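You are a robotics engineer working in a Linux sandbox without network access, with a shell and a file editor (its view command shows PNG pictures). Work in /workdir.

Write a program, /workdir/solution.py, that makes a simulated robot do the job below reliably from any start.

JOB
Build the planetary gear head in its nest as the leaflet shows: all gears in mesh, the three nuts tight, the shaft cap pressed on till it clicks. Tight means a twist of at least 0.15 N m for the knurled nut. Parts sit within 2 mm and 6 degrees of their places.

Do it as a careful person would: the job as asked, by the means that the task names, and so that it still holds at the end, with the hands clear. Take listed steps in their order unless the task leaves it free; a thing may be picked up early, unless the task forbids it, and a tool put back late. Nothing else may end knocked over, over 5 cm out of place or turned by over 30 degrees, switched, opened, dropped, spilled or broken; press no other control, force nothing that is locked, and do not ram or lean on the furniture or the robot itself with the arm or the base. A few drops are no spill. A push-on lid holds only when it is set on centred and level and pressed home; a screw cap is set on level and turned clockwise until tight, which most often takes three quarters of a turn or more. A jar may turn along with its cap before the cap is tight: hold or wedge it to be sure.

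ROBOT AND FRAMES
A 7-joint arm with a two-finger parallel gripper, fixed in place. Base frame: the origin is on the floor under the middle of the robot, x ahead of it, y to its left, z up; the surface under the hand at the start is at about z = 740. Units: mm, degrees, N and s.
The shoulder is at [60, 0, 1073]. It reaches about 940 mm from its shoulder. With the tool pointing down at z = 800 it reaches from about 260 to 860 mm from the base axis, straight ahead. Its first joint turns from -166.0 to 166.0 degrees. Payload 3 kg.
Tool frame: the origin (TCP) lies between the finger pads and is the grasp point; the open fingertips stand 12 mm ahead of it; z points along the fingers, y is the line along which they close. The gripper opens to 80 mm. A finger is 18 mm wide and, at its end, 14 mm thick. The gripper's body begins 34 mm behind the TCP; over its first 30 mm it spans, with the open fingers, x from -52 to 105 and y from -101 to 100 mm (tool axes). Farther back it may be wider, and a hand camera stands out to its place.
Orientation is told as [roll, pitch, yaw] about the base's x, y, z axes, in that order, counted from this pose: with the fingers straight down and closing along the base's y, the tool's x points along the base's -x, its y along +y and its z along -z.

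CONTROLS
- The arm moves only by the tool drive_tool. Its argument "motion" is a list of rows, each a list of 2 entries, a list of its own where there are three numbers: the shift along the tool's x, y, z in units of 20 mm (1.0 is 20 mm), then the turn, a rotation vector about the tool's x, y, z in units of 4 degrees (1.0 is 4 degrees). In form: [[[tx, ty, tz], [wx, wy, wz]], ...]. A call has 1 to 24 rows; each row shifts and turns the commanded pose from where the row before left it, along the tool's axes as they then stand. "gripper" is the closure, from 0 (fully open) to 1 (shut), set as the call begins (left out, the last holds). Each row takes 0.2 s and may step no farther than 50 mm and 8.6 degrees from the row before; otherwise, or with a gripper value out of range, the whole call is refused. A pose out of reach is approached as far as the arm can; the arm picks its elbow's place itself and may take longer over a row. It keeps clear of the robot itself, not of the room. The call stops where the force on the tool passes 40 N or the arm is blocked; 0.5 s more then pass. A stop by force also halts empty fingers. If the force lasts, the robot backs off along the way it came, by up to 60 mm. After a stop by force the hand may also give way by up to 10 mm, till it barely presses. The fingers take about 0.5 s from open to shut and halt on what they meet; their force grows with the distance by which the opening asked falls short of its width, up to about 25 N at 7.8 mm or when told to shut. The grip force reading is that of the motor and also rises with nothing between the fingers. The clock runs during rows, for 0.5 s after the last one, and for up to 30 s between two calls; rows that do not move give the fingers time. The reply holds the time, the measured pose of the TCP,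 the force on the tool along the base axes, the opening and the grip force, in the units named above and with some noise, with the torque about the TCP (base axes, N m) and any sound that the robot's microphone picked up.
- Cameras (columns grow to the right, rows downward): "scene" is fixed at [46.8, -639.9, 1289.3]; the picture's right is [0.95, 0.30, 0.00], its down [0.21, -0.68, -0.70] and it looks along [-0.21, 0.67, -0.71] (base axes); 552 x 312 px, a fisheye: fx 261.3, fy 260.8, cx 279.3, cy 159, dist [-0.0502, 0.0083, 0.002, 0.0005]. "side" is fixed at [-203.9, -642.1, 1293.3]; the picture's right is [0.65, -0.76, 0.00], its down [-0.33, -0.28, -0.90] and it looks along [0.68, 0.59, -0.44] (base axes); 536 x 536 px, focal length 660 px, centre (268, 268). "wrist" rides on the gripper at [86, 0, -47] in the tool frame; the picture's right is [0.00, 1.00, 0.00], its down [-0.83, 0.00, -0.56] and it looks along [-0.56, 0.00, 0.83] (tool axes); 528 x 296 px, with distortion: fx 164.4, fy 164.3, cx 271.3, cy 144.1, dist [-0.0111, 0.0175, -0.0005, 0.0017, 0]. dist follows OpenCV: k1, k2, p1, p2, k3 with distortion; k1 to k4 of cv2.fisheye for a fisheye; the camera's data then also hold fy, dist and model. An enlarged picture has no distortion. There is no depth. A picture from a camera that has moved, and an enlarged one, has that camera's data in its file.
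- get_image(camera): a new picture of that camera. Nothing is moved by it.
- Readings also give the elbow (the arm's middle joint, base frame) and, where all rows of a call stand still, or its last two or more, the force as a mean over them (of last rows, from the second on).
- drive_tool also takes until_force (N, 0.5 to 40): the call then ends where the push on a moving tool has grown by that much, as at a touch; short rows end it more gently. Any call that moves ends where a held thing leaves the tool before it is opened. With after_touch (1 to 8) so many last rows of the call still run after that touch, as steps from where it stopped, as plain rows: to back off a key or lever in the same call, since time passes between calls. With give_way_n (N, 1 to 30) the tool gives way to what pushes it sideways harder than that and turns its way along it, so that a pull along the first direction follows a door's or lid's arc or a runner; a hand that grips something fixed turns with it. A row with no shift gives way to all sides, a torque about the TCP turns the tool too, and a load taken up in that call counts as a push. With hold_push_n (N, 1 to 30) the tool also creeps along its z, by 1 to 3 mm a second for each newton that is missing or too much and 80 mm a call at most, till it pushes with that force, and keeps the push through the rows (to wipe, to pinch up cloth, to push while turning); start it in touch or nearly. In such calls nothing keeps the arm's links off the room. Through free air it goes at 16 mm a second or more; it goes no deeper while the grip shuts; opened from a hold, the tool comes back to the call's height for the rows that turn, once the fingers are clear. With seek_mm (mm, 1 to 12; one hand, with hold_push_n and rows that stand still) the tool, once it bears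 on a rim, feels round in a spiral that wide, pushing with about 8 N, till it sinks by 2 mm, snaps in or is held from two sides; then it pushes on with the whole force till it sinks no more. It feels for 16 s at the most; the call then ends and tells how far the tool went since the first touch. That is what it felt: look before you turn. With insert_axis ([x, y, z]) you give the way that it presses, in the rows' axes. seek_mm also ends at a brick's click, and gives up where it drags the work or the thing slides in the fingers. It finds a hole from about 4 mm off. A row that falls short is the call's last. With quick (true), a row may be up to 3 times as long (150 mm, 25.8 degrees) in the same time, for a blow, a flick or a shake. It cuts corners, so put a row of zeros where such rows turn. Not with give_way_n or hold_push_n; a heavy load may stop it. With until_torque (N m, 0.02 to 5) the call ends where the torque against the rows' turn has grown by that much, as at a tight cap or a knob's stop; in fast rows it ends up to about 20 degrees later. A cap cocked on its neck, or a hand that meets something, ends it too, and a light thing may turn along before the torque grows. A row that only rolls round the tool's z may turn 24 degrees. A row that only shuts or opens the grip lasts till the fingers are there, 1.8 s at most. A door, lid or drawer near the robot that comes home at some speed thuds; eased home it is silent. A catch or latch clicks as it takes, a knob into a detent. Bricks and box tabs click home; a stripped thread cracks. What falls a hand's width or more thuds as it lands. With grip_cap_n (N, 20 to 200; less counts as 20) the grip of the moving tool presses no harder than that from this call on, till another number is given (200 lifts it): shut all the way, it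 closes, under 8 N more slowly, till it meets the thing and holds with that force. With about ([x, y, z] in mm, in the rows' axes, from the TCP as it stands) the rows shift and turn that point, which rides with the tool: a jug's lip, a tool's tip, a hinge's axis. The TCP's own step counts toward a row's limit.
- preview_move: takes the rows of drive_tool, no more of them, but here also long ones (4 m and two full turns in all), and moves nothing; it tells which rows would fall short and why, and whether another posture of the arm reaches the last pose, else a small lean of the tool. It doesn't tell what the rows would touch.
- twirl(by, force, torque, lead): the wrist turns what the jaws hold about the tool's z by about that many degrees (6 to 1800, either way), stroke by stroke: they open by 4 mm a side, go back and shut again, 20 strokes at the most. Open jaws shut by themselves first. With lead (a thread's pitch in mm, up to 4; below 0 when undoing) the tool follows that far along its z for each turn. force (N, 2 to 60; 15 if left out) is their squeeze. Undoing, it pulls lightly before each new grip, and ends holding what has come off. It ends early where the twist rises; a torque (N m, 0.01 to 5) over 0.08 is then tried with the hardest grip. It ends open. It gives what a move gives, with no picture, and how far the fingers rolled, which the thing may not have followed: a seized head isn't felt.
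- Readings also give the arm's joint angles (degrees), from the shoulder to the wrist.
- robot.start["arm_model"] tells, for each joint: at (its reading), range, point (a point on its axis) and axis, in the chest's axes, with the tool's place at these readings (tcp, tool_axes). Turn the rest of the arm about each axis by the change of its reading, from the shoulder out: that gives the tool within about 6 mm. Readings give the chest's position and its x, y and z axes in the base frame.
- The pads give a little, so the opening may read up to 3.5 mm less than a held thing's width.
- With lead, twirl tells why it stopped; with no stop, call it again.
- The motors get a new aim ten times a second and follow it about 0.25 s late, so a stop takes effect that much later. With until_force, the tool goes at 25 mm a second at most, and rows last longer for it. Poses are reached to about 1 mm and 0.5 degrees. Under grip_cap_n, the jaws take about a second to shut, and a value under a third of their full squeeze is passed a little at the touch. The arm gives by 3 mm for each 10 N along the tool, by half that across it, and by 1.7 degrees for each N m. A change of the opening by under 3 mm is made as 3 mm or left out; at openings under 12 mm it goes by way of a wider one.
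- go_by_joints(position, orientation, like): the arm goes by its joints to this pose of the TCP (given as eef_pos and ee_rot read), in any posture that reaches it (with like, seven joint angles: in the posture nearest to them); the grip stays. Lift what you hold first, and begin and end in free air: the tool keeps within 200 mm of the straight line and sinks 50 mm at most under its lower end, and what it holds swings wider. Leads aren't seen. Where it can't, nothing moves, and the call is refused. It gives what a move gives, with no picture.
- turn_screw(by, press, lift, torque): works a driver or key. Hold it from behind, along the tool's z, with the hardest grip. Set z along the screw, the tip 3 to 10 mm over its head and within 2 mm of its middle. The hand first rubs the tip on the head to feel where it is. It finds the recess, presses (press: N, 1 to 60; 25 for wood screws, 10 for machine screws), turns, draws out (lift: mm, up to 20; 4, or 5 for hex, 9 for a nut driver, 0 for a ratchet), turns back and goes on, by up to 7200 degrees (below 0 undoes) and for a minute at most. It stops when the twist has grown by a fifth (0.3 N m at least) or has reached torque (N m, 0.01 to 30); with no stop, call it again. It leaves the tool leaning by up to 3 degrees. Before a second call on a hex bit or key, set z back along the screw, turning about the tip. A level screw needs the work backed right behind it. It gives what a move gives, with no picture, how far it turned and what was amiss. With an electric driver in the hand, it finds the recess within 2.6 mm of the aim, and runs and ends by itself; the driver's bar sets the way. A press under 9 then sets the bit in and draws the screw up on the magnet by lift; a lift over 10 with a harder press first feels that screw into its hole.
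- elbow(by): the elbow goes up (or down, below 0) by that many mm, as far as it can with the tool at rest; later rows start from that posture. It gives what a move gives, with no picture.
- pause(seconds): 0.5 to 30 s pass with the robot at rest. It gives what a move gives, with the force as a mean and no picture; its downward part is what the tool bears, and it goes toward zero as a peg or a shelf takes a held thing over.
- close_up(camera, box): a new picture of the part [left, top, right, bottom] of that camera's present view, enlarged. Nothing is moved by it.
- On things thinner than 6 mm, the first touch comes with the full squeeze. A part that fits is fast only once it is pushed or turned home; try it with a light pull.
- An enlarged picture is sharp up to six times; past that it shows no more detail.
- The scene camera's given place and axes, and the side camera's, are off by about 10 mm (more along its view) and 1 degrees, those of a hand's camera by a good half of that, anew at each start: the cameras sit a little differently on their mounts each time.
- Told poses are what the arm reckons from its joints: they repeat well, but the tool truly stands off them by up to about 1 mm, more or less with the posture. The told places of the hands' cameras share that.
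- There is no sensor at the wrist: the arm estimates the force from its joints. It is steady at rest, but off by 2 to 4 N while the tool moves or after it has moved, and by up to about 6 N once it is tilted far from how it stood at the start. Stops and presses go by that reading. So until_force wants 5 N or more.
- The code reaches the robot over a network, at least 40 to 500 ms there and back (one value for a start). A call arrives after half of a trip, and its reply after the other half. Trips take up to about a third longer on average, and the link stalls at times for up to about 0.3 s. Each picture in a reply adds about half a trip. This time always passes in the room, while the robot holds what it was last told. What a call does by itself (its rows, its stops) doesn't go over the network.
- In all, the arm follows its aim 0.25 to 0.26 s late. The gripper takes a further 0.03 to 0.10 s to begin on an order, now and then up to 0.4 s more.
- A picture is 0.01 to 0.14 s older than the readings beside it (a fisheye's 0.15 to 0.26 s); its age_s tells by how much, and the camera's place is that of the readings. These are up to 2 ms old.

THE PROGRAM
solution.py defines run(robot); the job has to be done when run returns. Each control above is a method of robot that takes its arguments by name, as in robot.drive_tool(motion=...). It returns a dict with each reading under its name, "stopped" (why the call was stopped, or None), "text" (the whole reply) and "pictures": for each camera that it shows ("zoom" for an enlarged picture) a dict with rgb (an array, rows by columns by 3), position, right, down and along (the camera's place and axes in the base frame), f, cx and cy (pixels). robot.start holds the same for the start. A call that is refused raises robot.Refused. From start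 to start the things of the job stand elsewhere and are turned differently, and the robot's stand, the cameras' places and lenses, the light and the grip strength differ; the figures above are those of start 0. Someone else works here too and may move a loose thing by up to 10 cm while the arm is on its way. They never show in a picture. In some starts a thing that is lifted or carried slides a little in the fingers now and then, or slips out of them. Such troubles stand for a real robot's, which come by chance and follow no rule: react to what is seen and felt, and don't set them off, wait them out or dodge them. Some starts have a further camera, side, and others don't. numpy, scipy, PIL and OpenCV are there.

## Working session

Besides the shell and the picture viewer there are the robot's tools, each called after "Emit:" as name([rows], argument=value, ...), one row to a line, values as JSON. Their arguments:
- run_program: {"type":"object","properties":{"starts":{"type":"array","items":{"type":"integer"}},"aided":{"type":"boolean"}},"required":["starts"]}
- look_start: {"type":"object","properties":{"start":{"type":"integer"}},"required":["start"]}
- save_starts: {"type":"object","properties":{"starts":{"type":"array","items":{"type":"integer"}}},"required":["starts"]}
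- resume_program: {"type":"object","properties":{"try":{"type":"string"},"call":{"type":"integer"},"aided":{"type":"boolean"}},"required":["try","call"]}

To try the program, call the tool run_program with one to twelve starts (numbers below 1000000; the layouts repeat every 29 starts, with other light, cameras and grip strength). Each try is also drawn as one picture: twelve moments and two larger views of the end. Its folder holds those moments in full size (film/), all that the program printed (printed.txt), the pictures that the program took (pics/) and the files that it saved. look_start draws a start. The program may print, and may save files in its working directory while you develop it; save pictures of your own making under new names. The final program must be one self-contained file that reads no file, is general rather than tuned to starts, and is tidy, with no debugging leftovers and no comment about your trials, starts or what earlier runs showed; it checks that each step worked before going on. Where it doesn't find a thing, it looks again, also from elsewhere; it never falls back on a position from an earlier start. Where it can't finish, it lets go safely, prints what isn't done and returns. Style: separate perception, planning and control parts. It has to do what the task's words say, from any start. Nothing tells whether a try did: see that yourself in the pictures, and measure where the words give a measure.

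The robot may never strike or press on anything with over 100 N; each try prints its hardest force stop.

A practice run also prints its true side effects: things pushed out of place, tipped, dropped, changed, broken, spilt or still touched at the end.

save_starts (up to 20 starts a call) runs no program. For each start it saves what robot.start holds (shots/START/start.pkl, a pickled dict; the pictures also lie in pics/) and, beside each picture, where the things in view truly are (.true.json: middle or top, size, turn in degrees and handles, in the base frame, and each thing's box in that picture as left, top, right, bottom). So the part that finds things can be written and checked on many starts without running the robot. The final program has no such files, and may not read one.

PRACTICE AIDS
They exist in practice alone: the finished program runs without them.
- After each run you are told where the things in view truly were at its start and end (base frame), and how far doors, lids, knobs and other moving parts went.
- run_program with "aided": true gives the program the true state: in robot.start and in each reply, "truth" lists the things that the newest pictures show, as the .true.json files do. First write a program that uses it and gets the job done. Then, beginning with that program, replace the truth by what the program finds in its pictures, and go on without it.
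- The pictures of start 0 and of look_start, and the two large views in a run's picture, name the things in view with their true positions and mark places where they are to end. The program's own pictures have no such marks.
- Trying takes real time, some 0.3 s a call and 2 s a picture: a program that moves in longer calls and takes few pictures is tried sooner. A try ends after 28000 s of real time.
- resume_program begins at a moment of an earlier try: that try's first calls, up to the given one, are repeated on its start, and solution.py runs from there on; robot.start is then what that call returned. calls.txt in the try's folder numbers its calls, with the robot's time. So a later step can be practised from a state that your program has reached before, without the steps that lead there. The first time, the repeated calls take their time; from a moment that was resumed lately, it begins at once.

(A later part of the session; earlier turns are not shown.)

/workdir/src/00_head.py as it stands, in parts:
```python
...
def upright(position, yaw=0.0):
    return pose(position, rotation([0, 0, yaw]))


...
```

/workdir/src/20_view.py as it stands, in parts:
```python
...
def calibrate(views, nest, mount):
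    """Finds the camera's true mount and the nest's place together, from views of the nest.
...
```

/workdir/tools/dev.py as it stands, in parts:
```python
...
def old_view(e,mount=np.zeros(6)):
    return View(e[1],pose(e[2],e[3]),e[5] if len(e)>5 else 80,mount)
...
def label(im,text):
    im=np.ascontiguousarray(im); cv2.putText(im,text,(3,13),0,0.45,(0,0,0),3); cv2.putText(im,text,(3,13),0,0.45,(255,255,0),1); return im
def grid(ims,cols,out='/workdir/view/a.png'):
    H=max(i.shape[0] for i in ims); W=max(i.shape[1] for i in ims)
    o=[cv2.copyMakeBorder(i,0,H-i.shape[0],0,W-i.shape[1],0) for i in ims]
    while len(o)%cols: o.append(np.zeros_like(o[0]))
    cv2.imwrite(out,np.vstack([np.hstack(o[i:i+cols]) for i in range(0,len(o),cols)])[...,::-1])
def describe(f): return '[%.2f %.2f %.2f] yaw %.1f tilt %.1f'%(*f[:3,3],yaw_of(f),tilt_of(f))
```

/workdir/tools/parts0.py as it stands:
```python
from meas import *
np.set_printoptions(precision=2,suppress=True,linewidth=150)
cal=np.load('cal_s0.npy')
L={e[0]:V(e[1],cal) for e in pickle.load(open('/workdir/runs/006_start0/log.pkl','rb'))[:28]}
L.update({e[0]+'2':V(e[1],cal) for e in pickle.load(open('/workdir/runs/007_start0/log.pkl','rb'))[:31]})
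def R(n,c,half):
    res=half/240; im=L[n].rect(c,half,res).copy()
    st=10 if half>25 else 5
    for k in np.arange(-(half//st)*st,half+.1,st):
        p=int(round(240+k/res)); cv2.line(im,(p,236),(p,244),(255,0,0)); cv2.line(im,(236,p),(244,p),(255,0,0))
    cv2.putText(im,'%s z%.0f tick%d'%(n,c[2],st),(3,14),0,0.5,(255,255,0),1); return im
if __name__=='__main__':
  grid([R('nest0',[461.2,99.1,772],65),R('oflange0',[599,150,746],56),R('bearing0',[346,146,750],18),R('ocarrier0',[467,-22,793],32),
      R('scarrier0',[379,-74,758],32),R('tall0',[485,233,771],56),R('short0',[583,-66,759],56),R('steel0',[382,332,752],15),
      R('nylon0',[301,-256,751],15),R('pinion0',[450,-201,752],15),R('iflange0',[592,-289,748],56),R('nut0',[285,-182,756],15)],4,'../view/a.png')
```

```bash
cd /workdir; cat src/10_shapes.py; cat src/20_view.py
```

```text
# ======================================================================================
# The shapes of the parts (each in its own frame: z along its axis, zero at its foot)
# ======================================================================================

STUD_CIRCLE, STUD_TOP = 44.5, 72.5
PIN_CIRCLE = 20.25
NEST_TOP = 34.0
PLANET_TEETH, SUN_TEETH, RING_TEETH = 15, 12, 42


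@dataclass
class Shape:
    name: str
    rims: list                                  # circular edges: x, y, z, radius
    solids: list                                # tubes: x, y, bottom, top, bore radius, radius
    shafts: list = field(default_factory=list)  # cylinders seen in outline: x, y, bottom, top, radius
    lines: list = field(default_factory=list)   # straight edges: two points each
    period: float = 0.0                         # it looks the same after this turn; 0 if round

    @property
    def radius(self):
        return max(np.hypot(s[0], s[1]) + s[5] for s in self.solids)

    @property
    def height(self):
        return max(s[3] for s in self.solids)


def centred(*rows):
    return [(0.0, 0.0, *row) for row in rows]


def around(circle, *rows, count=3, phase=0.0):
    """The rows repeated at even steps round a circle."""
    places = circle * direction(phase + np.arange(count) * 360 / count)
    return [(x, y, *row) for x, y, _ in places for row in rows]


def tooth_lines(count, edges, phase=0.0):
    """Edges, given as pairs of (radius, sideways, z), repeated for every tooth."""
    return [tuple(rotation([0, 0, phase + k * 360 / count]) @ np.array(end) for end in edge)
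            for k in range(count) for edge in edges]


def nest_shape():
    pins = [dict(phase=side * 13.8) for side in (-1, 1)]
    corners = [np.array([x, y, 5.0]) for x, y in ((67, 67), (-67, 67), (-67, -67), (67, -67))]
    return Shape(
        "nest",
        rims=(around(83.44, (6.9, 4.0), count=4, phase=45) + centred((33.0, 56.0), (32.6, 6.3))
              + [rim for pin in pins for rim in around(45.77, (39.4, 3.0), **pin)]),
        solids=(centred((6, NEST_TOP, 6.3, 56), (0, 6, 0, 67))
                + around(72, (0, 6, 0, 23), count=4, phase=45)
                + [solid for pin in pins for solid in around(45.77, (34, 39.4, 0, 3), **pin)]),
        period=360)


def flange_shape(name, studs):
    lug_rims = [(7.7, 7.5)] + ([(STUD_TOP, 1.5)] if studs else [(8.0, 4.3), (7.0, 3.1)])
    return Shape(
        name,
        rims=(centred((7.7, 38), (0.5, 38), (18, 19.5), (18, 17.2), (17, 16.2), (1, 7.5), (8, 16.2))
              + around(STUD_CIRCLE, *lug_rims)),
        solids=(centred((0, 8, 7.5, 38), (8, 17.6, 16.2, 20))
                + around(STUD_CIRCLE, (0, 8, 0 if studs else 3.1, 7.5))
                + (around(STUD_CIRCLE, (8, STUD_TOP, 0, 3)) if studs else [])),
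        shafts=around(STUD_CIRCLE, (12, 68, 2.9)) if studs else [],
        period=120)


def ring_shape(name, height):
    return Shape(
        name,
        rims=(centred((height - 0.3, 38), (0.5, 38), (height, 33.4))
              + around(STUD_CIRCLE, (height - 0.3, 7.5), (height, 4.3), (height - 1, 3.1))),
        solids=centred((0, height, 33.4, 38), (0, height - 2, 31, 34)) + around(STUD_CIRCLE, (0, height, 3.1, 7.5)),
        period=120)


def carrier_shape(name, plate, foot_radius, shaft):
    return Shape(
        name,
        rims=(centred((plate - 0.3, 27.5), (plate - 4.7, 27.5))
              + around(PIN_CIRCLE, (plate + 11.7, 1.8), (plate + 10.5, 2.95))),
        solids=(centred((plate - 5, plate, 0, 27.5), (0, plate - 5, 0, foot_radius))
                + around(PIN_CIRCLE, (plate, plate + 10.5, 0, 2.95), (plate, plate + 11.7, 0, 1.8))),
        shafts=around(PIN_CIRCLE, (plate + 1, plate + 10, 2.95)) + (centred((1, plate - 6, 6)) if shaft else []),
        period=120)


def planet_shape(name):
    return Shape(
        name,
        rims=centred((12, 9.35), (12, 3.9), (11.2, 3.05), (0.8, 3.05)),
        solids=centred((0, 11.2, 3.05, 9.35), (11.2, 12, 3.9, 9.35), (2, 10, 9, 11.5)),
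        period=360 / PLANET_TEETH)


NEST = nest_shape()
OUTPUT_FLANGE = flange_shape("output flange", studs=True)
INPUT_FLANGE = flange_shape("input flange", studs=False)
TALL_RING = ring_shape("tall ring gear", 31.0)
SHORT_RING = ring_shape("short ring gear", 19.0)
OUTPUT_CARRIER = carrier_shape("output carrier", 52.3, 6.0, shaft=True)
STAGE_CARRIER = carrier_shape("stage carrier", 17.6, 10.5, shaft=False)
STEEL_PLANET = planet_shape("steel planet gear")
NYLON_PLANET = planet_shape("nylon planet gear")
BEARING = Shape("bearing",
                rims=centred((9.8, 13.05), (9.8, 8.2), (9.1, 16), (9.1, 6), (0.9, 6), (0.9, 16)),
                solids=centred((0, 9.1, 6, 16), (9.1, 9.8, 7, 15)))
PINION = Shape("input pinion",
               rims=centred((47, 4.8), (45.8, 6), (12, 6)),
               solids=centred((0, 11, 0, 10.5), (11, 45.8, 0, 6), (45.8, 47, 0, 4.8)),
               shafts=centred((13, 45, 6)))
NUT = Shape("knurled nut",
            rims=centred((16, 9.25), (15.8, 3.1)),
            solids=centred((0, 6, 3, 6.5), (6, 15, 3, 10), (15, 16, 3.1, 9.25)),
            shafts=centred((7.5, 14.5, 9.9)))
CAP = Shape("shaft cap",
            rims=centred((15, 7), (14, 8), (0.3, 8)),
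            solids=centred((0, 14, 0, 8), (14, 15, 0, 7)),
            shafts=centred((1, 13.5, 8)))
HOLDER = Shape("holder",
               rims=centred((50, 14), (50, 7.5), (49, 6.4)),
               solids=centred((0, 50, 6.4, 14), (0, 6, 0, 38)),
               shafts=centred((8, 49, 14)))


# ======================================================================================
# Perception: pictures, and the fitting of shapes to their edges
# ======================================================================================

FINGERTIP = 12.0


def hand_boxes(opening):
    """The hand as boxes in the tool frame: x, y and z ranges."""
    inner = opening / 2
    fingers = [((-9.5, 9.5), (inner, inner + 14), (-10, FINGERTIP)),
               ((-10.5, 10.5), (inner + 7, inner + 20), (-20, -8)),
               ((-11, 11), (inner + 10, inner + 27), (-34, -18))]
    mirrored = [(x, (-y[1], -y[0]), z) for x, y, z in fingers]
    return fingers + mirrored + [((-19, 19), (-102, 102), (-50, -34)),
                                 ((-24, 24), (-104, 104), (-75, -50)),
                                 ((-32, 32), (-104, 104), (-130, -75)),
                                 ((-53, -24), (-22, 22), (-110, -56)),
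                                 ((66, 108), (-17, 17), (-80, -34)),
                                 ((24, 90), (-8, 8), (-115, -62))]


class View:
    """A picture of the wrist camera. `mount` corrects the told camera: a shift and a turn."""

    def __init__(self, picture, tool, opening, mount):
        self.rgb = picture["rgb"]
        self.tool, self.opening = tool, opening
        self.focal = np.array([picture["f"], picture.get("fy", picture["f"])])
        self.centre = np.array([picture["cx"], picture["cy"]]) - 0.5
        self.lens = picture.get("dist")
        left, _, right = np.linalg.svd(np.array([picture[k] for k in ("right", "down", "along")]).T)
        self.told = pose(picture["position"], left @ right)
        self.tone = cv2.GaussianBlur(np.sqrt(self.rgb.astype(np.float32) * 255 + 1000), (0, 0), 0.8)
        self.set_mount(mount)

    def set_mount(self, mount):
        self.camera = self.told @ pose(mount[:3], rotation(mount[3:]))
        self.eye = self.camera[:3, 3]

    def project(self, points):
        local = (points - self.eye) @ self.camera[:3, :3]
        flat = local[..., :2] / np.maximum(local[..., 2:], 1.0)
        if self.lens is not None:
            square = np.minimum((flat ** 2).sum(-1, keepdims=True), 4.0)
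            flat = flat * (1 + self.lens[0] * square + self.lens[1] * square ** 2)
        return self.centre + self.focal * flat

    def scale_at(self, point):
        """Pixels per mm at that point."""
        return self.focal[0] / np.linalg.norm(point - self.eye)

    def contains(self, pixels, margin=1):
        height, width = self.rgb.shape[:2]
        return np.all((pixels >= margin) & (pixels <= np.array([width, height]) - 1 - margin), -1)

    def sample(self, image, pixels):
        grid = pixels.reshape(-1, pixels.shape[-2], 2).astype(np.float32)
        values = cv2.remap(image, grid, None, cv2.INTER_LINEAR, borderMode=cv2.BORDER_REPLICATE)
        return values.reshape(pixels.shape[:-1] + image.shape[2:])

    def behind_fingers(self, points, margin=0.6):
        to_tool = inverse(self.tool)
        eye = transform(to_tool, self.eye)
        ray = transform(to_tool, points) - eye
        ray = np.where(np.abs(ray) < 1e-6, 1e-6, ray)
        hidden = np.zeros(points.shape[:-1], bool)
        for box in hand_boxes(self.opening)[:7]:
            low, high = np.array(box).T + [[-margin], [margin]]
            first, second = (low - eye) / ray, (high - eye) / ray
            enters, leaves = np.minimum(first, second).max(-1), np.maximum(first, second).min(-1)
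            hidden |= (enters < leaves) & (enters < 1) & (leaves > 0)
        return hidden

    def shows(self, points):
        return self.contains(self.project(points)) & ~self.behind_fingers(points)


RAY_STEPS = np.concatenate([np.arange(0.4, 4, 0.4), np.arange(4, 20, 1.2), np.arange(20, 110, 3.0)])


def behind_solids(solids, points, eye, slack=0.35):
    """Which points the solids hide from the eye; all in the solids' frame."""
    rays = points[:, None] + unit(eye - points)[:, None] * RAY_STEPS[:, None]
    hidden = np.zeros(len(points), bool)
    for x, y, bottom, top, bore, radius in solids:
        out = np.hypot(rays[..., 0] - x, rays[..., 1] - y)
        inside = (rays[..., 2] > bottom + slack) & (rays[..., 2] < top - slack) & (out < radius - slack)
        hidden |= (inside & (out > bore + slack if bore else True)).any(1)
    return hidden


def outline(shape, frame, view, blockers=()):
    """Points on the edges of the shape that the view can see, and the edges' directions there."""
    eye = transform(inverse(frame), view.eye)
    points, tangents = [], []
    for x, y, z, radius in shape.rims:
        count = int(np.clip(8 + 3.2 * radius, 14, 96))
        angles = (np.arange(count) + 0.5) * 360 / count
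        points.append([x, y, z] + radius * direction(angles))
        tangents.append(direction(angles + 90))
    lines = list(shape.lines)
    for x, y, bottom, top, radius in shape.shafts:
        towards = np.array([eye[0] - x, eye[1] - y])
        if np.linalg.norm(towards) > 2 * radius:
            spread = np.degrees(np.arccos(radius / np.linalg.norm(towards)))
            for side in (-1, 1):
                foot = [x, y, 0] + radius * direction(bearing_of(towards) + side * spread)
                lines.append((foot + bottom * UP, foot + top * UP))
    for start, end in lines:
        count = int(np.clip(np.linalg.norm(end - start) / 1.2, 2, 16))
        points.append(start + ((np.arange(count) + 0.5) / count)[:, None] * (end - start))
        tangents.append(np.tile(unit(end - start), (count, 1)))
    points, tangents = np.concatenate(points), np.concatenate(tangents)
    world = transform(frame, points)
    keep = view.shows(world) & ~behind_solids(shape.solids, points, eye)
    for other in blockers:
        to_other = inverse(other.frame)
        keep &= ~behind_solids(other.shape.solids, transform(to_other, world), transform(to_other, view.eye))
    return points[keep], tangents[keep]


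def edge_normals(view, frame, points, tangents):
    """Where the points lie in the picture, and the directions across their edges."""
    pixels = view.project(transform(frame, points))
    along = unit(view.project(transform(frame, points + 0.1 * tangents)) - pixels)
    return pixels, along[..., ::-1] * [1, -1]


def find_edges(view, pixels, normals, reach):
    """The offset along each normal of the best edge within reach, and that edge's strength."""
    steps = np.arange(-reach - 1.5, reach + 1.51, 0.5)
    profile = view.sample(view.tone, pixels[:, None] + steps[:, None] * normals[:, None])
    slope, steps = np.linalg.norm(profile[:, 2:] - profile[:, :-2], axis=-1), steps[1:-1]
    before, middle, after = slope[:, :-2], slope[:, 1:-1], slope[:, 2:]
    peaks = (middle >= before) & (middle > after)
    merit = np.sqrt(middle) * peaks * np.exp(-0.5 * (steps[1:-1] / reach) ** 2)
    best = (np.arange(len(pixels)), merit.argmax(1))
    curve = np.minimum(before[best] - 2 * middle[best] + after[best], -1e-6)
    offset = steps[1:-1][best[1]] + 0.25 * (before[best] - after[best]) / curve
    found = merit[best] > 0
    return np.where(found, offset, 0), middle[best] * found


def edge_weight(strength):
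    return np.clip((strength - 2.0) / 8.0, 0, 1)


def edge_field(view, blur):
    """For each pixel, how clearly an edge passes near it and how that edge runs."""
    slope_x, slope_y = (cv2.Sobel(view.tone, cv2.CV_32F, *order, scale=1 / 8) for order in ((1, 0), (0, 1)))
    xx, yy, xy = (slope_x ** 2).sum(2), (slope_y ** 2).sum(2), (slope_x * slope_y).sum(2)
    field_ = np.dstack([xx - yy, 2 * xy]) / (xx + yy + 30.0)[..., None]
    return cv2.GaussianBlur(field_, (0, 0), blur)


def search(shape, guesses, view, shifts, blur_mm, blockers=()):
    """Tries every guessed pose at every shift. Gives (score, pose) for each guess, best first."""
    edges = edge_field(view, max(0.6, blur_mm * view.scale_at(guesses[0][:3, 3])))
    results = []
    for guess in guesses:
        points, tangents = outline(shape, guess, view, blockers)
        if len(points) < 12:
            continue
        normals = edge_normals(view, guess, points, tangents)[1]
        wanted = np.stack([normals[:, 0] ** 2 - normals[:, 1] ** 2, 2 * normals.prod(1)], -1)
        pixels = view.project(transform(guess, points) + shifts[:, None])
        scores = ((view.sample(edges, pixels) * wanted).sum(-1) * view.contains(pixels)).mean(1)
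        results.append((float(scores.max()), shifted(guess, shifts[scores.argmax()])))
    return sorted(results, key=lambda result: -result[0])


def shift_grid(reach, step, first=(1, 0, 0), second=(0, 1, 0)):
    steps = np.arange(-round(reach / step), round(reach / step) + 1) * step
    a, b = (grid.ravel() for grid in np.meshgrid(steps, steps))
    keep = np.hypot(a, b) <= reach + step / 2
    return a[keep, None] * np.array(first, float) + b[keep, None] * np.array(second, float)


def match_edges(shape, frame, view, reach_mm, blockers=()):
    """Pairs the shape's visible edge points with edges of the picture."""
    points, tangents = outline(shape, frame, view, blockers)
    if not len(points):
        return points, np.zeros((0, 2)), np.zeros((0, 2)), np.zeros(0)
    pixels, normals = edge_normals(view, frame, points, tangents)
    offset, strength = find_edges(view, pixels, normals, max(1.2, reach_mm * view.scale_at(frame[:3, 3])))
    return points, pixels + offset[:, None] * normals, normals, edge_weight(strength)


def edge_errors(frame, view, match):
    points, targets, normals, _ = match
    return ((view.project(transform(frame, points)) - targets) * normals).sum(1)


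def agreement(shape, frame, views, blockers=()):
    """The share of the shape's visible edge points that lie on an edge of the pictures."""
    hits = []
    for view in views:
        match = match_edges(shape, frame, view, 0.3, blockers)
        allowed = max(0.8, 0.22 * view.scale_at(frame[:3, 3]))
        hits.append(match[3] * (np.abs(edge_errors(frame, view, match)) < allowed))
    hits = np.concatenate(hits)
    return float(hits.sum() / max(len(hits), 25))


def refine(shape, frame, views, freedom, axes=np.eye(3), blockers=(), reaches=(1.2, 0.7, 0.4, 0.3, 0.3)):
    """Moves a pose onto the edges in the views. `freedom` tells how far it is expected to be off:
    three shifts and three turns along `axes`, about the middle of the shape's top."""
    freedom = np.maximum(np.asarray(freedom, float), 1e-6)
    pivot = pose(transform(frame, [0, 0, shape.height]), axes)
    rest = inverse(pivot) @ frame

    def moved(change):
        return pivot @ pose(change[:3], rotation(change[3:])) @ rest

    change = np.zeros(6)
    for reach in reaches:
        matches = [match_edges(shape, moved(change), view, reach, blockers) for view in views]
        weight = np.concatenate([match[3] for match in matches])
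        scale = np.concatenate([np.full(len(match[3]), view.scale_at(pivot[:3, 3]))
                                for view, match in zip(views, matches)])
        spread = np.maximum(0.35 * reach, 0.4 / scale)

        def errors(change):
            frame = moved(change)
            return np.concatenate([edge_errors(frame, *pair) for pair in zip(views, matches)]) / scale

        now = errors(change)
        slopes = np.stack([(errors(change + 0.01 * step) - now) / 0.01 for step in np.eye(6)], 1)
        step = np.zeros(6)
        for _ in range(6):
            trust = weight / (1 + ((now + slopes @ step) / spread) ** 2) / 0.5 ** 2
            step = -np.linalg.solve(slopes.T * trust @ slopes + np.diag(freedom ** -2),
                                    slopes.T @ (trust * now) + change / freedom ** 2)
        change = change + step
    return moved(change)


def calibrate(views, nest, mount):
    """Finds the camera's true mount and the nest's place together, from views of the nest.
    The nest's height is taken as given."""
    def nest_at(values):
        return upright([values[6], values[7], nest[2, 3]], values[8])

    values = np.concatenate([mount, nest[:2, 3], [yaw_of(nest)]])
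    spread = 3.0
    for round_ in range(5):
        matches = []
        for view in views:
            view.set_mount(values[:6])
            seen = nest_at(values)
            if round_ < 2:
                seen = search(NEST, [seen], view, shift_grid(14 if round_ == 0 else 4, 1.0), 0.8)[0][1]
                seen = refine(NEST, seen, [view], [3, 3, 6, 1, 1, 2], reaches=(2.5, 2, 1.5, 1, 0.7))
            matches.append(match_edges(NEST, seen, view, 0.8 if round_ < 3 else 0.5))

        def errors(values):
            parts = [values[:3] / 20, values[3:6] / 2]
            for view, match in zip(views, matches):
                view.set_mount(values[:6])
                parts.append(edge_errors(nest_at(values), view, match) * match[3])
            return np.concatenate(parts)

        values = least_squares(errors, values, loss="soft_l1", f_scale=spread, max_nfev=12).x
        spread = max(0.3, spread / 3)
    for view in views:
        view.set_mount(values[:6])
    return values[:6], nest_at(values)
```

```bash
cd /workdir; cat tools/dev.py; echo ------; cat tools/base.py; echo ------; cat tools/truths.py; echo -----; cat tools/t1.py
```

```text
import glob, json, pickle, os, sys, time
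src=''.join(open(f).read() for f in sorted(glob.glob('/workdir/src/*.py')))
open('/tmp/_all.py','w').write(src)
exec(compile(src,'/tmp/_all.py','exec'))
np.set_printoptions(precision=2,suppress=True,linewidth=170)
def old_view(e,mount=np.zeros(6)):
    return View(e[1],pose(e[2],e[3]),e[5] if len(e)>5 else 80,mount)
def overlay(view,items,sc=1.0,blockers=(),crop=None):
    im=cv2.resize(view.rgb,None,fx=sc,fy=sc,interpolation=cv2.INTER_CUBIC)
    for shape,frame in items:
        p,t=outline(shape,frame,view,blockers)
        for q in view.project(transform(frame,p)):
            q=((q+0.5)*sc-0.5).round().astype(int)
            if 0<=q[0]<im.shape[1]-1 and 0<=q[1]<im.shape[0]-1: im[q[1]:q[1]+(2 if sc>1.4 else 1),q[0]:q[0]+(2 if sc>1.4 else 1)]=(255,0,0)
    return im
def label(im,text):
    im=np.ascontiguousarray(im); cv2.putText(im,text,(3,13),0,0.45,(0,0,0),3); cv2.putText(im,text,(3,13),0,0.45,(255,255,0),1); return im
def grid(ims,cols,out='/workdir/view/a.png'):
    H=max(i.shape[0] for i in ims); W=max(i.shape[1] for i in ims)
    o=[cv2.copyMakeBorder(i,0,H-i.shape[0],0,W-i.shape[1],0) for i in ims]
    while len(o)%cols: o.append(np.zeros_like(o[0]))
    cv2.imwrite(out,np.vstack([np.hstack(o[i:i+cols]) for i in range(0,len(o),cols)])[...,::-1])
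def describe(f): return '[%.2f %.2f %.2f] yaw %.1f tilt %.1f'%(*f[:3,3],yaw_of(f),tilt_of(f))
------
import numpy as np, cv2
from scipy.spatial.transform import Rotation as Rot
R0=np.diag([-1.,1,-1])
def rot_of(rpy): return Rot.from_euler('xyz',rpy,degrees=True).as_matrix()@R0
def rpy_of(R): return Rot.from_matrix(R@R0).as_euler('xyz',degrees=True)
class Arm:
    def __init__(s,robot):
        s.robot=robot; s.take(robot.start)
    def take(s,r):
        s.r=r
        if 'eef_pos' in r:
            s.p=np.array(r['eef_pos'],float); s.R=rot_of(r['ee_rot'])
        return r
    def rows(s,p,R,step=40,astep=8,p0=None,R0_=None):
        p0=s.p if p0 is None else p0; Ra=s.R if R0_ is None else R0_
        rv=Rot.from_matrix(Ra.T@R).as_rotvec()
        n=int(max(1,np.ceil(np.linalg.norm(p-p0)/step),np.ceil(np.degrees(np.linalg.norm(rv))/astep)))
        out=[]
        for i in range(n):
            Ri=Ra@Rot.from_rotvec(rv*i/n).as_matrix()
            out.append([list(Ri.T@(p-p0)/n/20),list(np.degrees(rv)/n/4)])
        return out
    def move(s,p,R=None,step=40,astep=8,**kw):
        R=s.R if R is None else R
        rows=s.rows(np.array(p,float),R,step,astep)
        for i in range(0,len(rows),24):
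            r=s.take(s.robot.drive_tool(motion=rows[i:i+24],**kw))
            if r['stopped']: break
        return r
def project(c,P):
    d=np.array(P,float)-c['position']
    z=d@c['along']; return np.stack([c['cx']+c['f']*(d@c['right'])/z, c['cy']+c.get('fy',c['f'])*(d@c['down'])/z],-1)
CAM=np.array([86.,0,-47])
def wrist_cam(a,start):
    """nominal wrist camera at the present pose"""
    c0=start['pictures']['wrist']; p0=np.array(start['eef_pos']); Rs=rot_of(start['ee_rot'])
    c=dict(c0); c['position']=a.p+a.R@Rs.T@(c0['position']-p0)
    for k in('right','down','along'): c[k]=a.R@Rs.T@c0[k]
    return c
def zoom_at(a,P,radius,cam='wrist',maxz=6):
    c=wrist_cam(a,a.robot.start) if cam=='wrist' else a.robot.start['pictures'][cam]
    H,W=c['rgb'].shape[:2]
    uv=project(c,P); d=(np.array(P)-c['position'])@c['along']
    h=max(radius*c['f']/d, H/2/maxz); w=h*W/H
    uv[0]=np.clip(uv[0],w,W-w); uv[1]=np.clip(uv[1],h,H-h)
    return a.robot.close_up(camera=cam,box=[float(uv[0]-w),float(uv[1]-h),float(uv[0]+w),float(uv[1]+h)])['pictures']['zoom']
------
import json, glob, numpy as np, collections
def things(s):
    out={}
    for f in glob.glob(f'/workdir/shots/{s}/pics/*.true.json'):
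        for t in json.load(open(f))['things']:
            out[(t['name'],tuple(t['centre']))]=t
    return list(out.values())
if __name__=='__main__':
    st=collections.defaultdict(list)
    for s in range(32):
        T=things(s)
        c=collections.Counter(t['name'] for t in T)
        r=[np.hypot(*t['centre'][:2]) for t in T]; a=[np.degrees(np.arctan2(t['centre'][1],t['centre'][0])) for t in T]
        print(s,len(T),'r %.0f-%.0f'%(min(r),max(r)),'az %.0f..%.0f'%(min(a),max(a)),'z',min(t['foot_top_z'][0] for t in T),[(t['name'],t['tilt'],t['foot_top_z']) for t in T if t['tilt']>2])
        for t in T: st[t['name']].append((tuple(t['size']),t['tilt'],tuple(t['foot_top_z']), tuple(k for k in t if k not in('name','centre','size','yaw','tilt','foot_top_z','box'))))
    for k,v in st.items(): print(k,collections.Counter(v))
-----
from dev import *
L7=pickle.load(open('/workdir/runs/007_start0/log.pkl','rb')); L6=pickle.load(open('/workdir/runs/006_start0/log.pkl','rb'))
vs=[old_view(e) for e in L7[:12]]
t=time.time()
r=search(NEST,[upright([460,93,740],y) for y in range(0,360,3)],vs[0],shift_grid(14,2),1.2); print(time.time()-t,[(round(s,3),describe(f)) for s,f in r[:6]])
for sel in (range(12),range(8),[0,3,4,5,6,7]):
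    m,n=calibrate([vs[i] for i in sel],r[0][1],np.zeros(6)); print(time.time()-t,m,describe(n),[round(agreement(NEST,n,[vs[i]]),2) for i in sel])
m,n=calibrate(vs,r[0][1],np.zeros(6))
L={e[0]:old_view(e,m) for e in L6[:28]}; L.update({e[0]+'2':old_view(e,m) for e in L7[:31]})
ims=[]
for nm,sh,p,yaw in (('oflange',OUTPUT_FLANGE,[607,150],-176),('bearing',BEARING,[346,146],0),('ocarrier',OUTPUT_CARRIER,[467,-22],-42),('scarrier',STAGE_CARRIER,[379,-74],-22),
   ('tall',TALL_RING,[484.5,226],85),('short',SHORT_RING,[576,-67],8),('steel',STEEL_PLANET,[382,332],0),('nylon',NYLON_PLANET,[301,-256],0),('pinion',PINION,[450,-201],0),
   ('iflange',INPUT_FLANGE,[598,-286],-148),('nut',NUT,[285,-182],0),('cap',CAP,[504,-220],0),('holder',HOLDER,[580,243],0)):
    V=[L[nm+k] for k in '012' if nm+k in L]; t=time.time()
    s,f=search(sh,[upright([*p,740],yaw)],V[0],shift_grid(8,0.7),0.5)[0]
    f=refine(sh,f,V[:1],[2,2,0,0,0,2 if sh.period==120 else 0]); f1=f
    f=refine(sh,f,V,[2,2,2,0,0,2 if sh.period==120 else 0],reaches=(2,1.5,1,.7,.4,.3,.3))
    print(nm,round(s,2),describe(f1),describe(f),[round(agreement(sh,f,[v]),2) for v in V],round(time.time()-t,2))
    ims+=[label(overlay(v,[(sh,f)],1.5)[:,120:-120],nm) for v in (V[0],V[-1])]
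grid(ims[:12],4); grid(ims[12:],4,'/workdir/view/b.png')
```

View /workdir/start0/pics/000_side.png

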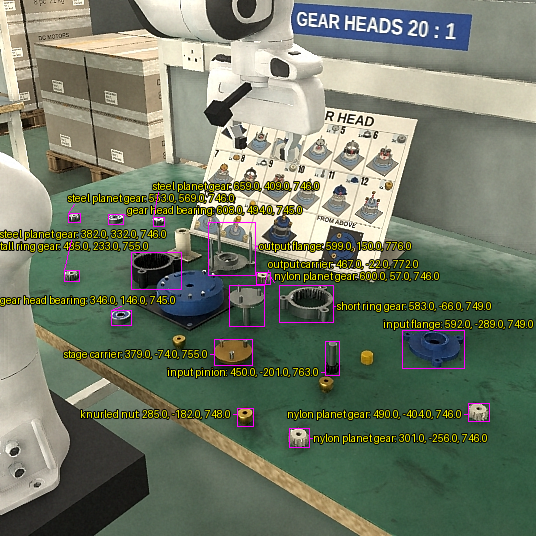

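View /workdir/start0/pics/000_wrist.png

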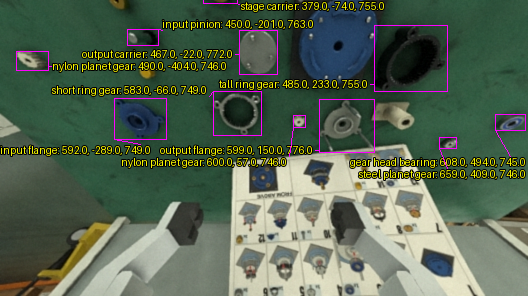

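```bash
cd /workdir; cat solution.py; ls runs/006_start0 runs/006_start0/pics | head -150; cat tools/parts1.py; cat tools/meas.py
```

```text
import numpy as np, cv2
from scipy.spatial.transform import Rotation as Rot
R0=np.diag([-1.,1,-1])
def rot_of(rpy): return Rot.from_euler('xyz',rpy,degrees=True).as_matrix()@R0
def rpy_of(R): return Rot.from_matrix(R@R0).as_euler('xyz',degrees=True)
class Arm:
    def __init__(s,robot):
        s.robot=robot; s.take(robot.start)
    def take(s,r):
        s.r=r
        if 'eef_pos' in r:
            s.p=np.array(r['eef_pos'],float); s.R=rot_of(r['ee_rot'])
        return r
    def rows(s,p,R,step=40,astep=8,p0=None,R0_=None):
        p0=s.p if p0 is None else p0; Ra=s.R if R0_ is None else R0_
        rv=Rot.from_matrix(Ra.T@R).as_rotvec()
        n=int(max(1,np.ceil(np.linalg.norm(p-p0)/step),np.ceil(np.degrees(np.linalg.norm(rv))/astep)))
        out=[]
        for i in range(n):
            Ri=Ra@Rot.from_rotvec(rv*i/n).as_matrix()
            out.append([list(Ri.T@(p-p0)/n/20),list(np.degrees(rv)/n/4)])
        return out
    def move(s,p,R=None,step=40,astep=8,**kw):
        R=s.R if R is None else R
        rows=s.rows(np.array(p,float),R,step,astep)
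        for i in range(0,len(rows),24):
            r=s.take(s.robot.drive_tool(motion=rows[i:i+24],**kw))
            if r['stopped']: break
        return r
def project(c,P):
    d=np.array(P,float)-c['position']
    z=d@c['along']; return np.stack([c['cx']+c['f']*(d@c['right'])/z, c['cy']+c.get('fy',c['f'])*(d@c['down'])/z],-1)
CAM=np.array([86.,0,-47])
def wrist_cam(a,start):
    """nominal wrist camera at the present pose"""
    c0=start['pictures']['wrist']; p0=np.array(start['eef_pos']); Rs=rot_of(start['ee_rot'])
    c=dict(c0); c['position']=a.p+a.R@Rs.T@(c0['position']-p0)
    for k in('right','down','along'): c[k]=a.R@Rs.T@c0[k]
    return c
def zoom_at(a,P,radius,cam='wrist',maxz=6):
    c=wrist_cam(a,a.robot.start) if cam=='wrist' else a.robot.start['pictures'][cam]
    H,W=c['rgb'].shape[:2]
    uv=project(c,P); d=(np.array(P)-c['position'])@c['along']
    h=max(radius*c['f']/d, H/2/maxz); w=h*W/H
    uv[0]=np.clip(uv[0],w,W-w); uv[1]=np.clip(uv[1],h,H-h)
    return a.robot.close_up(camera=cam,box=[float(uv[0]-w),float(uv[1]-h),float(uv[0]+w),float(uv[1]+h)])['pictures']['zoom']
import pickle
def run(robot):
    np.set_printoptions(precision=2,suppress=True,linewidth=200)
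    a=Arm(robot); cmd=np.array([460,95,900.])
    a.move(cmd,rot_of([0,0,0]))
    log=[]
    for box in ([150,10,390,200],[200,10,288,59],[300,20,388,69],[180,0,356,98]):
        log.append(('z',robot.close_up(camera='wrist',box=box)['pictures']['zoom']))
    log.append(('w',robot.get_image(camera='wrist')['pictures']['wrist']))
    pickle.dump(log,open('log.pkl','wb'))
    out=open('out.txt','w')
    def rows(v,n): return [[list(R0@np.array(v,float)/20/n),[0,0,0]]]*n
    for v,n in (([4,4,4],1),([10,10,10],1),([3,3,3],3),([3,3,3],10),([0,0,20],1),([-3,-3,3],2),([2,2,1],1)):
        E=[];D=[]
        for i in range(8):
            a.take(robot.drive_tool(motion=rows(np.array(v)+([0,0,3] if i else 0),1)+rows([0,0,0],1)+rows(-np.array(v),n)+rows([0,0,0],1))); E.append(a.p-cmd); p=a.p
            a.take(robot.drive_tool(motion=rows([0,0,-3],2))); D.append(a.p-p)
        a.take(robot.drive_tool(motion=rows([0,0,3],1)))
        E=np.array(E);D=np.array(D)
        print(v,n,'mean',E.mean(0),'sd',E.std(0),'descent',D.mean(0),D.std(0),file=out); print(E[:,:2].T,file=out)
    for x,pitch,yaw in ((850,0,0),(858,0,0),(866,0,0),(900,-10,0),(900,-15,180),(930,-20,180),(930,-25,180),(330,0,0),(310,0,0),(290,0,0)):
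        R=Rot.from_euler('y',pitch,degrees=True).as_matrix()@rot_of([0,0,yaw*0.99])
        r=robot.preview_move(motion=a.rows(np.array([x,0,756.]),R,step=100,astep=30))
        print(x,pitch,yaw,r,file=out)
    out.close()
runs/006_start0:
calls.txt
film
film.png
log.pkl
pics
printed.txt
solution.py

runs/006_start0/pics:
000_scene.json
000_scene.png
000_side.json
000_side.png
000_wrist.json
000_wrist.png
002_zoom.json
002_zoom.png
004_zoom.json
004_zoom.png
007_zoom.json
007_zoom.png
009_zoom.json
009_zoom.png
011_zoom.json
011_zoom.png
014_zoom.json
014_zoom.png
016_zoom.json
016_zoom.png
019_zoom.json
019_zoom.png
021_zoom.json
021_zoom.png
023_zoom.json
023_zoom.png
026_zoom.json
026_zoom.png
028_zoom.json
028_zoom.png
031_zoom.json
031_zoom.png
033_zoom.json
033_zoom.png
036_zoom.json
036_zoom.png
038_zoom.json
038_zoom.png
041_zoom.json
041_zoom.png
043_zoom.json
043_zoom.png
045_zoom.json
045_zoom.png
048_zoom.json
048_zoom.png
050_zoom.json
050_zoom.png
052_zoom.json
052_zoom.png
055_zoom.json
055_zoom.png
057_zoom.json
057_zoom.png
060_zoom.json
060_zoom.png
062_zoom.json
062_zoom.png
065_zoom.json
065_zoom.png
067_zoom.json
067_zoom.png
070_zoom.json
070_zoom.png
071_zoom.json
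071_zoom.png
073_zoom.json
073_zoom.png
074_zoom.json
074_zoom.png
077_zoom.json
077_zoom.png
078_zoom.json
078_zoom.png
079_zoom.json
079_zoom.png
081_zoom.json
081_zoom.png
083_zoom.json
083_zoom.png
084_zoom.json
084_zoom.png
from parts0 import *
import sys
def fit(names,xy,cs,yaw=0,ws=(5,3,2,1.5,1.2,1.2)):
    # cs: (R,phi,z,r,mode)  R>0: threefold; mode: all/near/far
    vs=[L[n] if isinstance(n,str) else n for n in names]
    x=np.r_[xy,yaw,np.array([[c[0],c[2],c[3]] for c in cs],float).ravel()]; x0=x.copy()
    def circles(x):
        o=[]
        for c,(Rr,z,r) in zip(cs,x[3:].reshape(-1,3)):
            if c[0]==0: o.append(([x[0],x[1],z,r],c[4]))
            else:
                for k in range(3):
                    a=np.radians(x[2]+c[1]+120*k); o.append(([x[0]+Rr*np.cos(a),x[1]+Rr*np.sin(a),z,r],c[4]))
        return o
    for w in ws:
        obs=[]
        for v in vs:
            for j,(c,m) in enumerate(circles(x)):
                e,nr,ok=edges(v,c,w*v.f/700+0.5,64); P=circ(c,64); s=((P-c[:3])[:,:2]@(v.pos-c[:3])[:2])/c[3]/np.linalg.norm((v.pos-c[:3])[:2])
                if m=='near': ok&=s>0.1
                if m=='far': ok&=s<-0.1
                if m=='out': ok&=((P-c[:3])[:,:2]@(np.array(c[:2])-x[:2]))>0
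                obs.append((v,j,e,nr,ok))
        def res(x):
            C=circles(x); return np.concatenate([((v.proj(circ(C[j][0],64))-e)*nr).sum(1)[ok] for v,j,e,nr,ok in obs]+[(x-x0)*0.02])
        x=least_squares(res,x,loss='cauchy',f_scale=0.5).x
    print(names[0] if isinstance(names[0],str) else 'nest',x[:3]); 
    for c,q in zip(cs,x[3:].reshape(-1,3)): print('    ',c,'-> R %.2f z %.2f r %.2f'%(q[0],q[1]-740,q[2]))
    return [draw(v,[c for c,m in circles(x)],1.2) for v in vs[:3]]
ims=[]
nv=[V(e[1],cal) for e in pickle.load(open('/workdir/runs/007_start0/log.pkl','rb'))[:12]]
ims+=fit(nv,[461.2,99.1],[(0,0,773,56,'far'),(0,0,773,7.8,'all'),(0,0,772,6.3,'far'),(45.5,13.8,781,1.6,'all'),(45.5,-13.8,781,1.6,'all')])
ims+=fit(['oflange0','oflange1','oflange2','oflangeb2'],[607.5,150.3],[(0,0,746,38,'far'),(0,0,740,38,'near'),(0,0,756,20,'far'),(0,0,756,17.5,'all'),(0,0,740,7,'far'),(45,0,746,7.3,'out')],-176)
ims+=fit(['bearing0','bearing1','bearing1'],[347,145.6],[(0,0,750,13,'all'),(0,0,750,8.1,'all'),(0,0,749,16,'far'),(0,0,749,6.1,'near'),(0,0,741,6.1,'far')])
ims+=fit(['ocarrier0','ocarrier1','ocarrier2'],[467.8,-22.9],[(0,0,793,27.5,'far'),(20.25,0,804,1.8,'all')],-42)
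grid(ims,3,'../view/a.png');ims=[]
ims+=fit(['scarrier0','scarrier1','scarrier1'],[379.6,-75],[(0,0,758,27.5,'far'),(20.25,0,769,1.8,'all')],-22)
ims+=fit(['short0','short1','short2'],[576.5,-68],[(0,0,759,37.6,'far'),(45,0,759,7.3,'out'),(45,0,759,4.5,'all'),(45,0,758,3.2,'far')],8)
ims+=fit(['iflange0','iflange1','iflange2'],[599,-286.3],[(0,0,748,38,'far'),(0,0,758,20,'far'),(0,0,758,17.5,'all'),(0,0,740,7,'far'),(45,0,748,7.3,'out'),(45,0,747,3.2,'far')],-148)
ims+=fit(['steel0','steel1','steel2'],[383.3,331.9],[(0,0,752,9.4,'far'),(0,0,752,3.9,'all'),(0,0,751,3.1,'far')])
ims+=fit(['nut0','nut1','nut1'],[286,-182.6],[(0,0,756,9.2,'far'),(0,0,756,3.1,'all')])
grid(ims,3,'../view/b.png')
import numpy as np, cv2, pickle
from scipy.spatial.transform import Rotation as Rot
from scipy.optimize import least_squares
from scipy import ndimage as ndi
class V:
    def __init__(s,z,cal=np.zeros(7)):
        s.z=z; s.rgb=z['rgb']; s.img=cv2.GaussianBlur(z['rgb'].astype(np.float32),(0,0),0.7); s.set(cal)
    def set(s,cal):
        z=s.z; A=np.array([z['right'],z['down'],z['along']]); u,_,vt=np.linalg.svd(A); A=u@vt
        s.pos=z['position']+A.T@cal[:3]; s.A=Rot.from_rotvec(np.radians(cal[3:6])).as_matrix().T@A
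        s.f=z['f']*(1+cal[6]/100); s.c=np.array([z['cx'],z['cy']])-0.5
        return s
    def proj(s,P):
        q=(np.asarray(P,float)-s.pos)@s.A.T; return s.c+s.f*q[...,:2]/q[...,2:]
    def ray(s,uv):
        uv=np.asarray(uv,float); return np.concatenate([(uv-s.c)/s.f,np.ones(uv.shape[:-1]+(1,))],-1)@s.A
    def plane(s,uv,z):
        d=s.ray(uv); return s.pos+d*((z-s.pos[2])/d[...,2:])
    def sample(s,uv,img=None):
        img=s.img if img is None else img
        return np.stack([ndi.map_coordinates(img[...,k],[uv[...,1],uv[...,0]],order=1,cval=np.nan) for k in range(3)],-1)
    def rect(s,c,half,res,yaw=0):
        g=np.arange(-half,half+1e-6,res); X,Y=np.meshgrid(g,-g)
        cs,sn=np.cos(np.radians(yaw)),np.sin(np.radians(yaw))
        P=np.stack([c[0]+cs*X-sn*Y,c[1]+sn*X+cs*Y,np.full_like(X,c[2])],-1); uv=s.proj(P).astype(np.float32)
        return cv2.remap(s.rgb,uv[...,0],uv[...,1],cv2.INTER_CUBIC)
def circ(c,n=48):
    a=np.linspace(0,2*np.pi,n,endpoint=False); return np.stack([c[0]+c[3]*np.cos(a),c[1]+c[3]*np.sin(a),np.full(n,c[2])],-1)
def edges(v,c,w,n=48):
    uv=v.proj(circ(c,n)); t=np.roll(uv,-1,0)-np.roll(uv,1,0); nr=np.stack([t[:,1],-t[:,0]],-1); nr/=np.linalg.norm(nr,axis=1)[:,None]
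    s=np.arange(-w-1,w+1.01,0.25); pr=v.sample(uv[:,None]+s[None,:,None]*nr[:,None])
    g=np.linalg.norm(pr[:,4:]-pr[:,:-4],axis=-1); ss=s[2:-2]; ok=~np.isnan(g).any(1); g=np.nan_to_num(g)
    k=g.argmax(1); ok&=(k>0)&(k<len(ss)-1)&(g.max(1)>8)
    gw=np.clip(g-0.6*g.max(1,keepdims=True),0,None)*(np.abs(ss[None]-ss[k][:,None])<1.6)
    off=(gw*ss).sum(1)/(gw.sum(1)+1e-9)
    return uv+off[:,None]*nr,nr,ok
def draw(v,circles,sc=2,col=(255,0,0)):
    im=cv2.resize(v.rgb,None,fx=sc,fy=sc,interpolation=cv2.INTER_CUBIC)
    for c in circles:
        for p in v.proj(circ(c,int(24+c[3]*2))):
            q=((p+0.5)*sc-0.5).round().astype(int)
            if 0<=q[0]<im.shape[1] and 0<=q[1]<im.shape[0]: im[q[1]:q[1]+2,q[0]:q[0]+2]=col
    return im
def grid(ims,cols,out):
    H=max(i.shape[0] for i in ims); W=max(i.shape[1] for i in ims)
    o=[cv2.copyMakeBorder(i,0,H-i.shape[0],0,W-i.shape[1],0) for i in ims]
    while len(o)%cols: o.append(np.zeros_like(o[0]))
    cv2.imwrite(out,np.vstack([np.hstack(o[i:i+cols]) for i in range(0,len(o),cols)])[...,::-1])
```

```bash
cd /workdir/tools; cat > m2.py <<'EOF'
from dev import *
L7=pickle.load(open('/workdir/runs/007_start0/log.pkl','rb')); L6=pickle.load(open('/workdir/runs/006_start0/log.pkl','rb'))
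print([e[0] for e in L6]); print([e[0] for e in L7])
vs=[old_view(e) for e in L7[:12]]
m,n=calibrate(vs,upright([461,99,740],0),np.zeros(6)); print(m,describe(n)); np.save('mount0.npy',m)
L={e[0]:old_view(e,m) for e in L6[:28]}; L.update({e[0]+'2':old_view(e,m) for e in L7[:31]})
ims=[]
for nm in ('cap','holder','pinion'):
    for k in '012':
        if nm+k in L: ims.append(label(L[nm+k].rgb.copy(),nm+k+' %s'%L[nm+k].eye.round()))
grid(ims,3)
EOF
python3 m2.py
```

```text
['nest0', 'nest1', 'oflange0', 'oflange1', 'bearing0', 'bearing1', 'ocarrier0', 'ocarrier1', 'scarrier0', 'scarrier1', 'tall0', 'tall1', 'short0', 'short1', 'steel0', 'steel1', 'nylon0', 'nylon1', 'pinion0', 'pinion1', 'iflange0', 'iflange1', 'nut0', 'nut1', 'cap0', 'cap1', 'holder0', 'holder1', 'hand-50', 'fing-50', 'hand40', 'fing40', 'hand130', 'fing130', 'wf', 'wf2', 'wf3', 'fingshut']
['nest', 'nest', 'nest', 'nest', 'nest', 'nest', 'nest', 'nest', 'nest', 'nest', 'nest', 'nest', 'f0.00', 'f0.00', 'f0.25', 'f0.25', 'f0.50', 'f0.50', 'f0.75', 'f0.75', 'f1.00', 'oflange', 'oflangeb', 'ocarrier', 'tall', 'short', 'steel', 'pinion', 'iflange', 'cap', 'holder', 'side', 'side', 'side', 'side', 'side', 'side']
[ 2.66 -2.17 -2.56 -0.27  0.01  0.12] [461.11 99.10 740.00] yaw -0.1 tilt 0.0
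```

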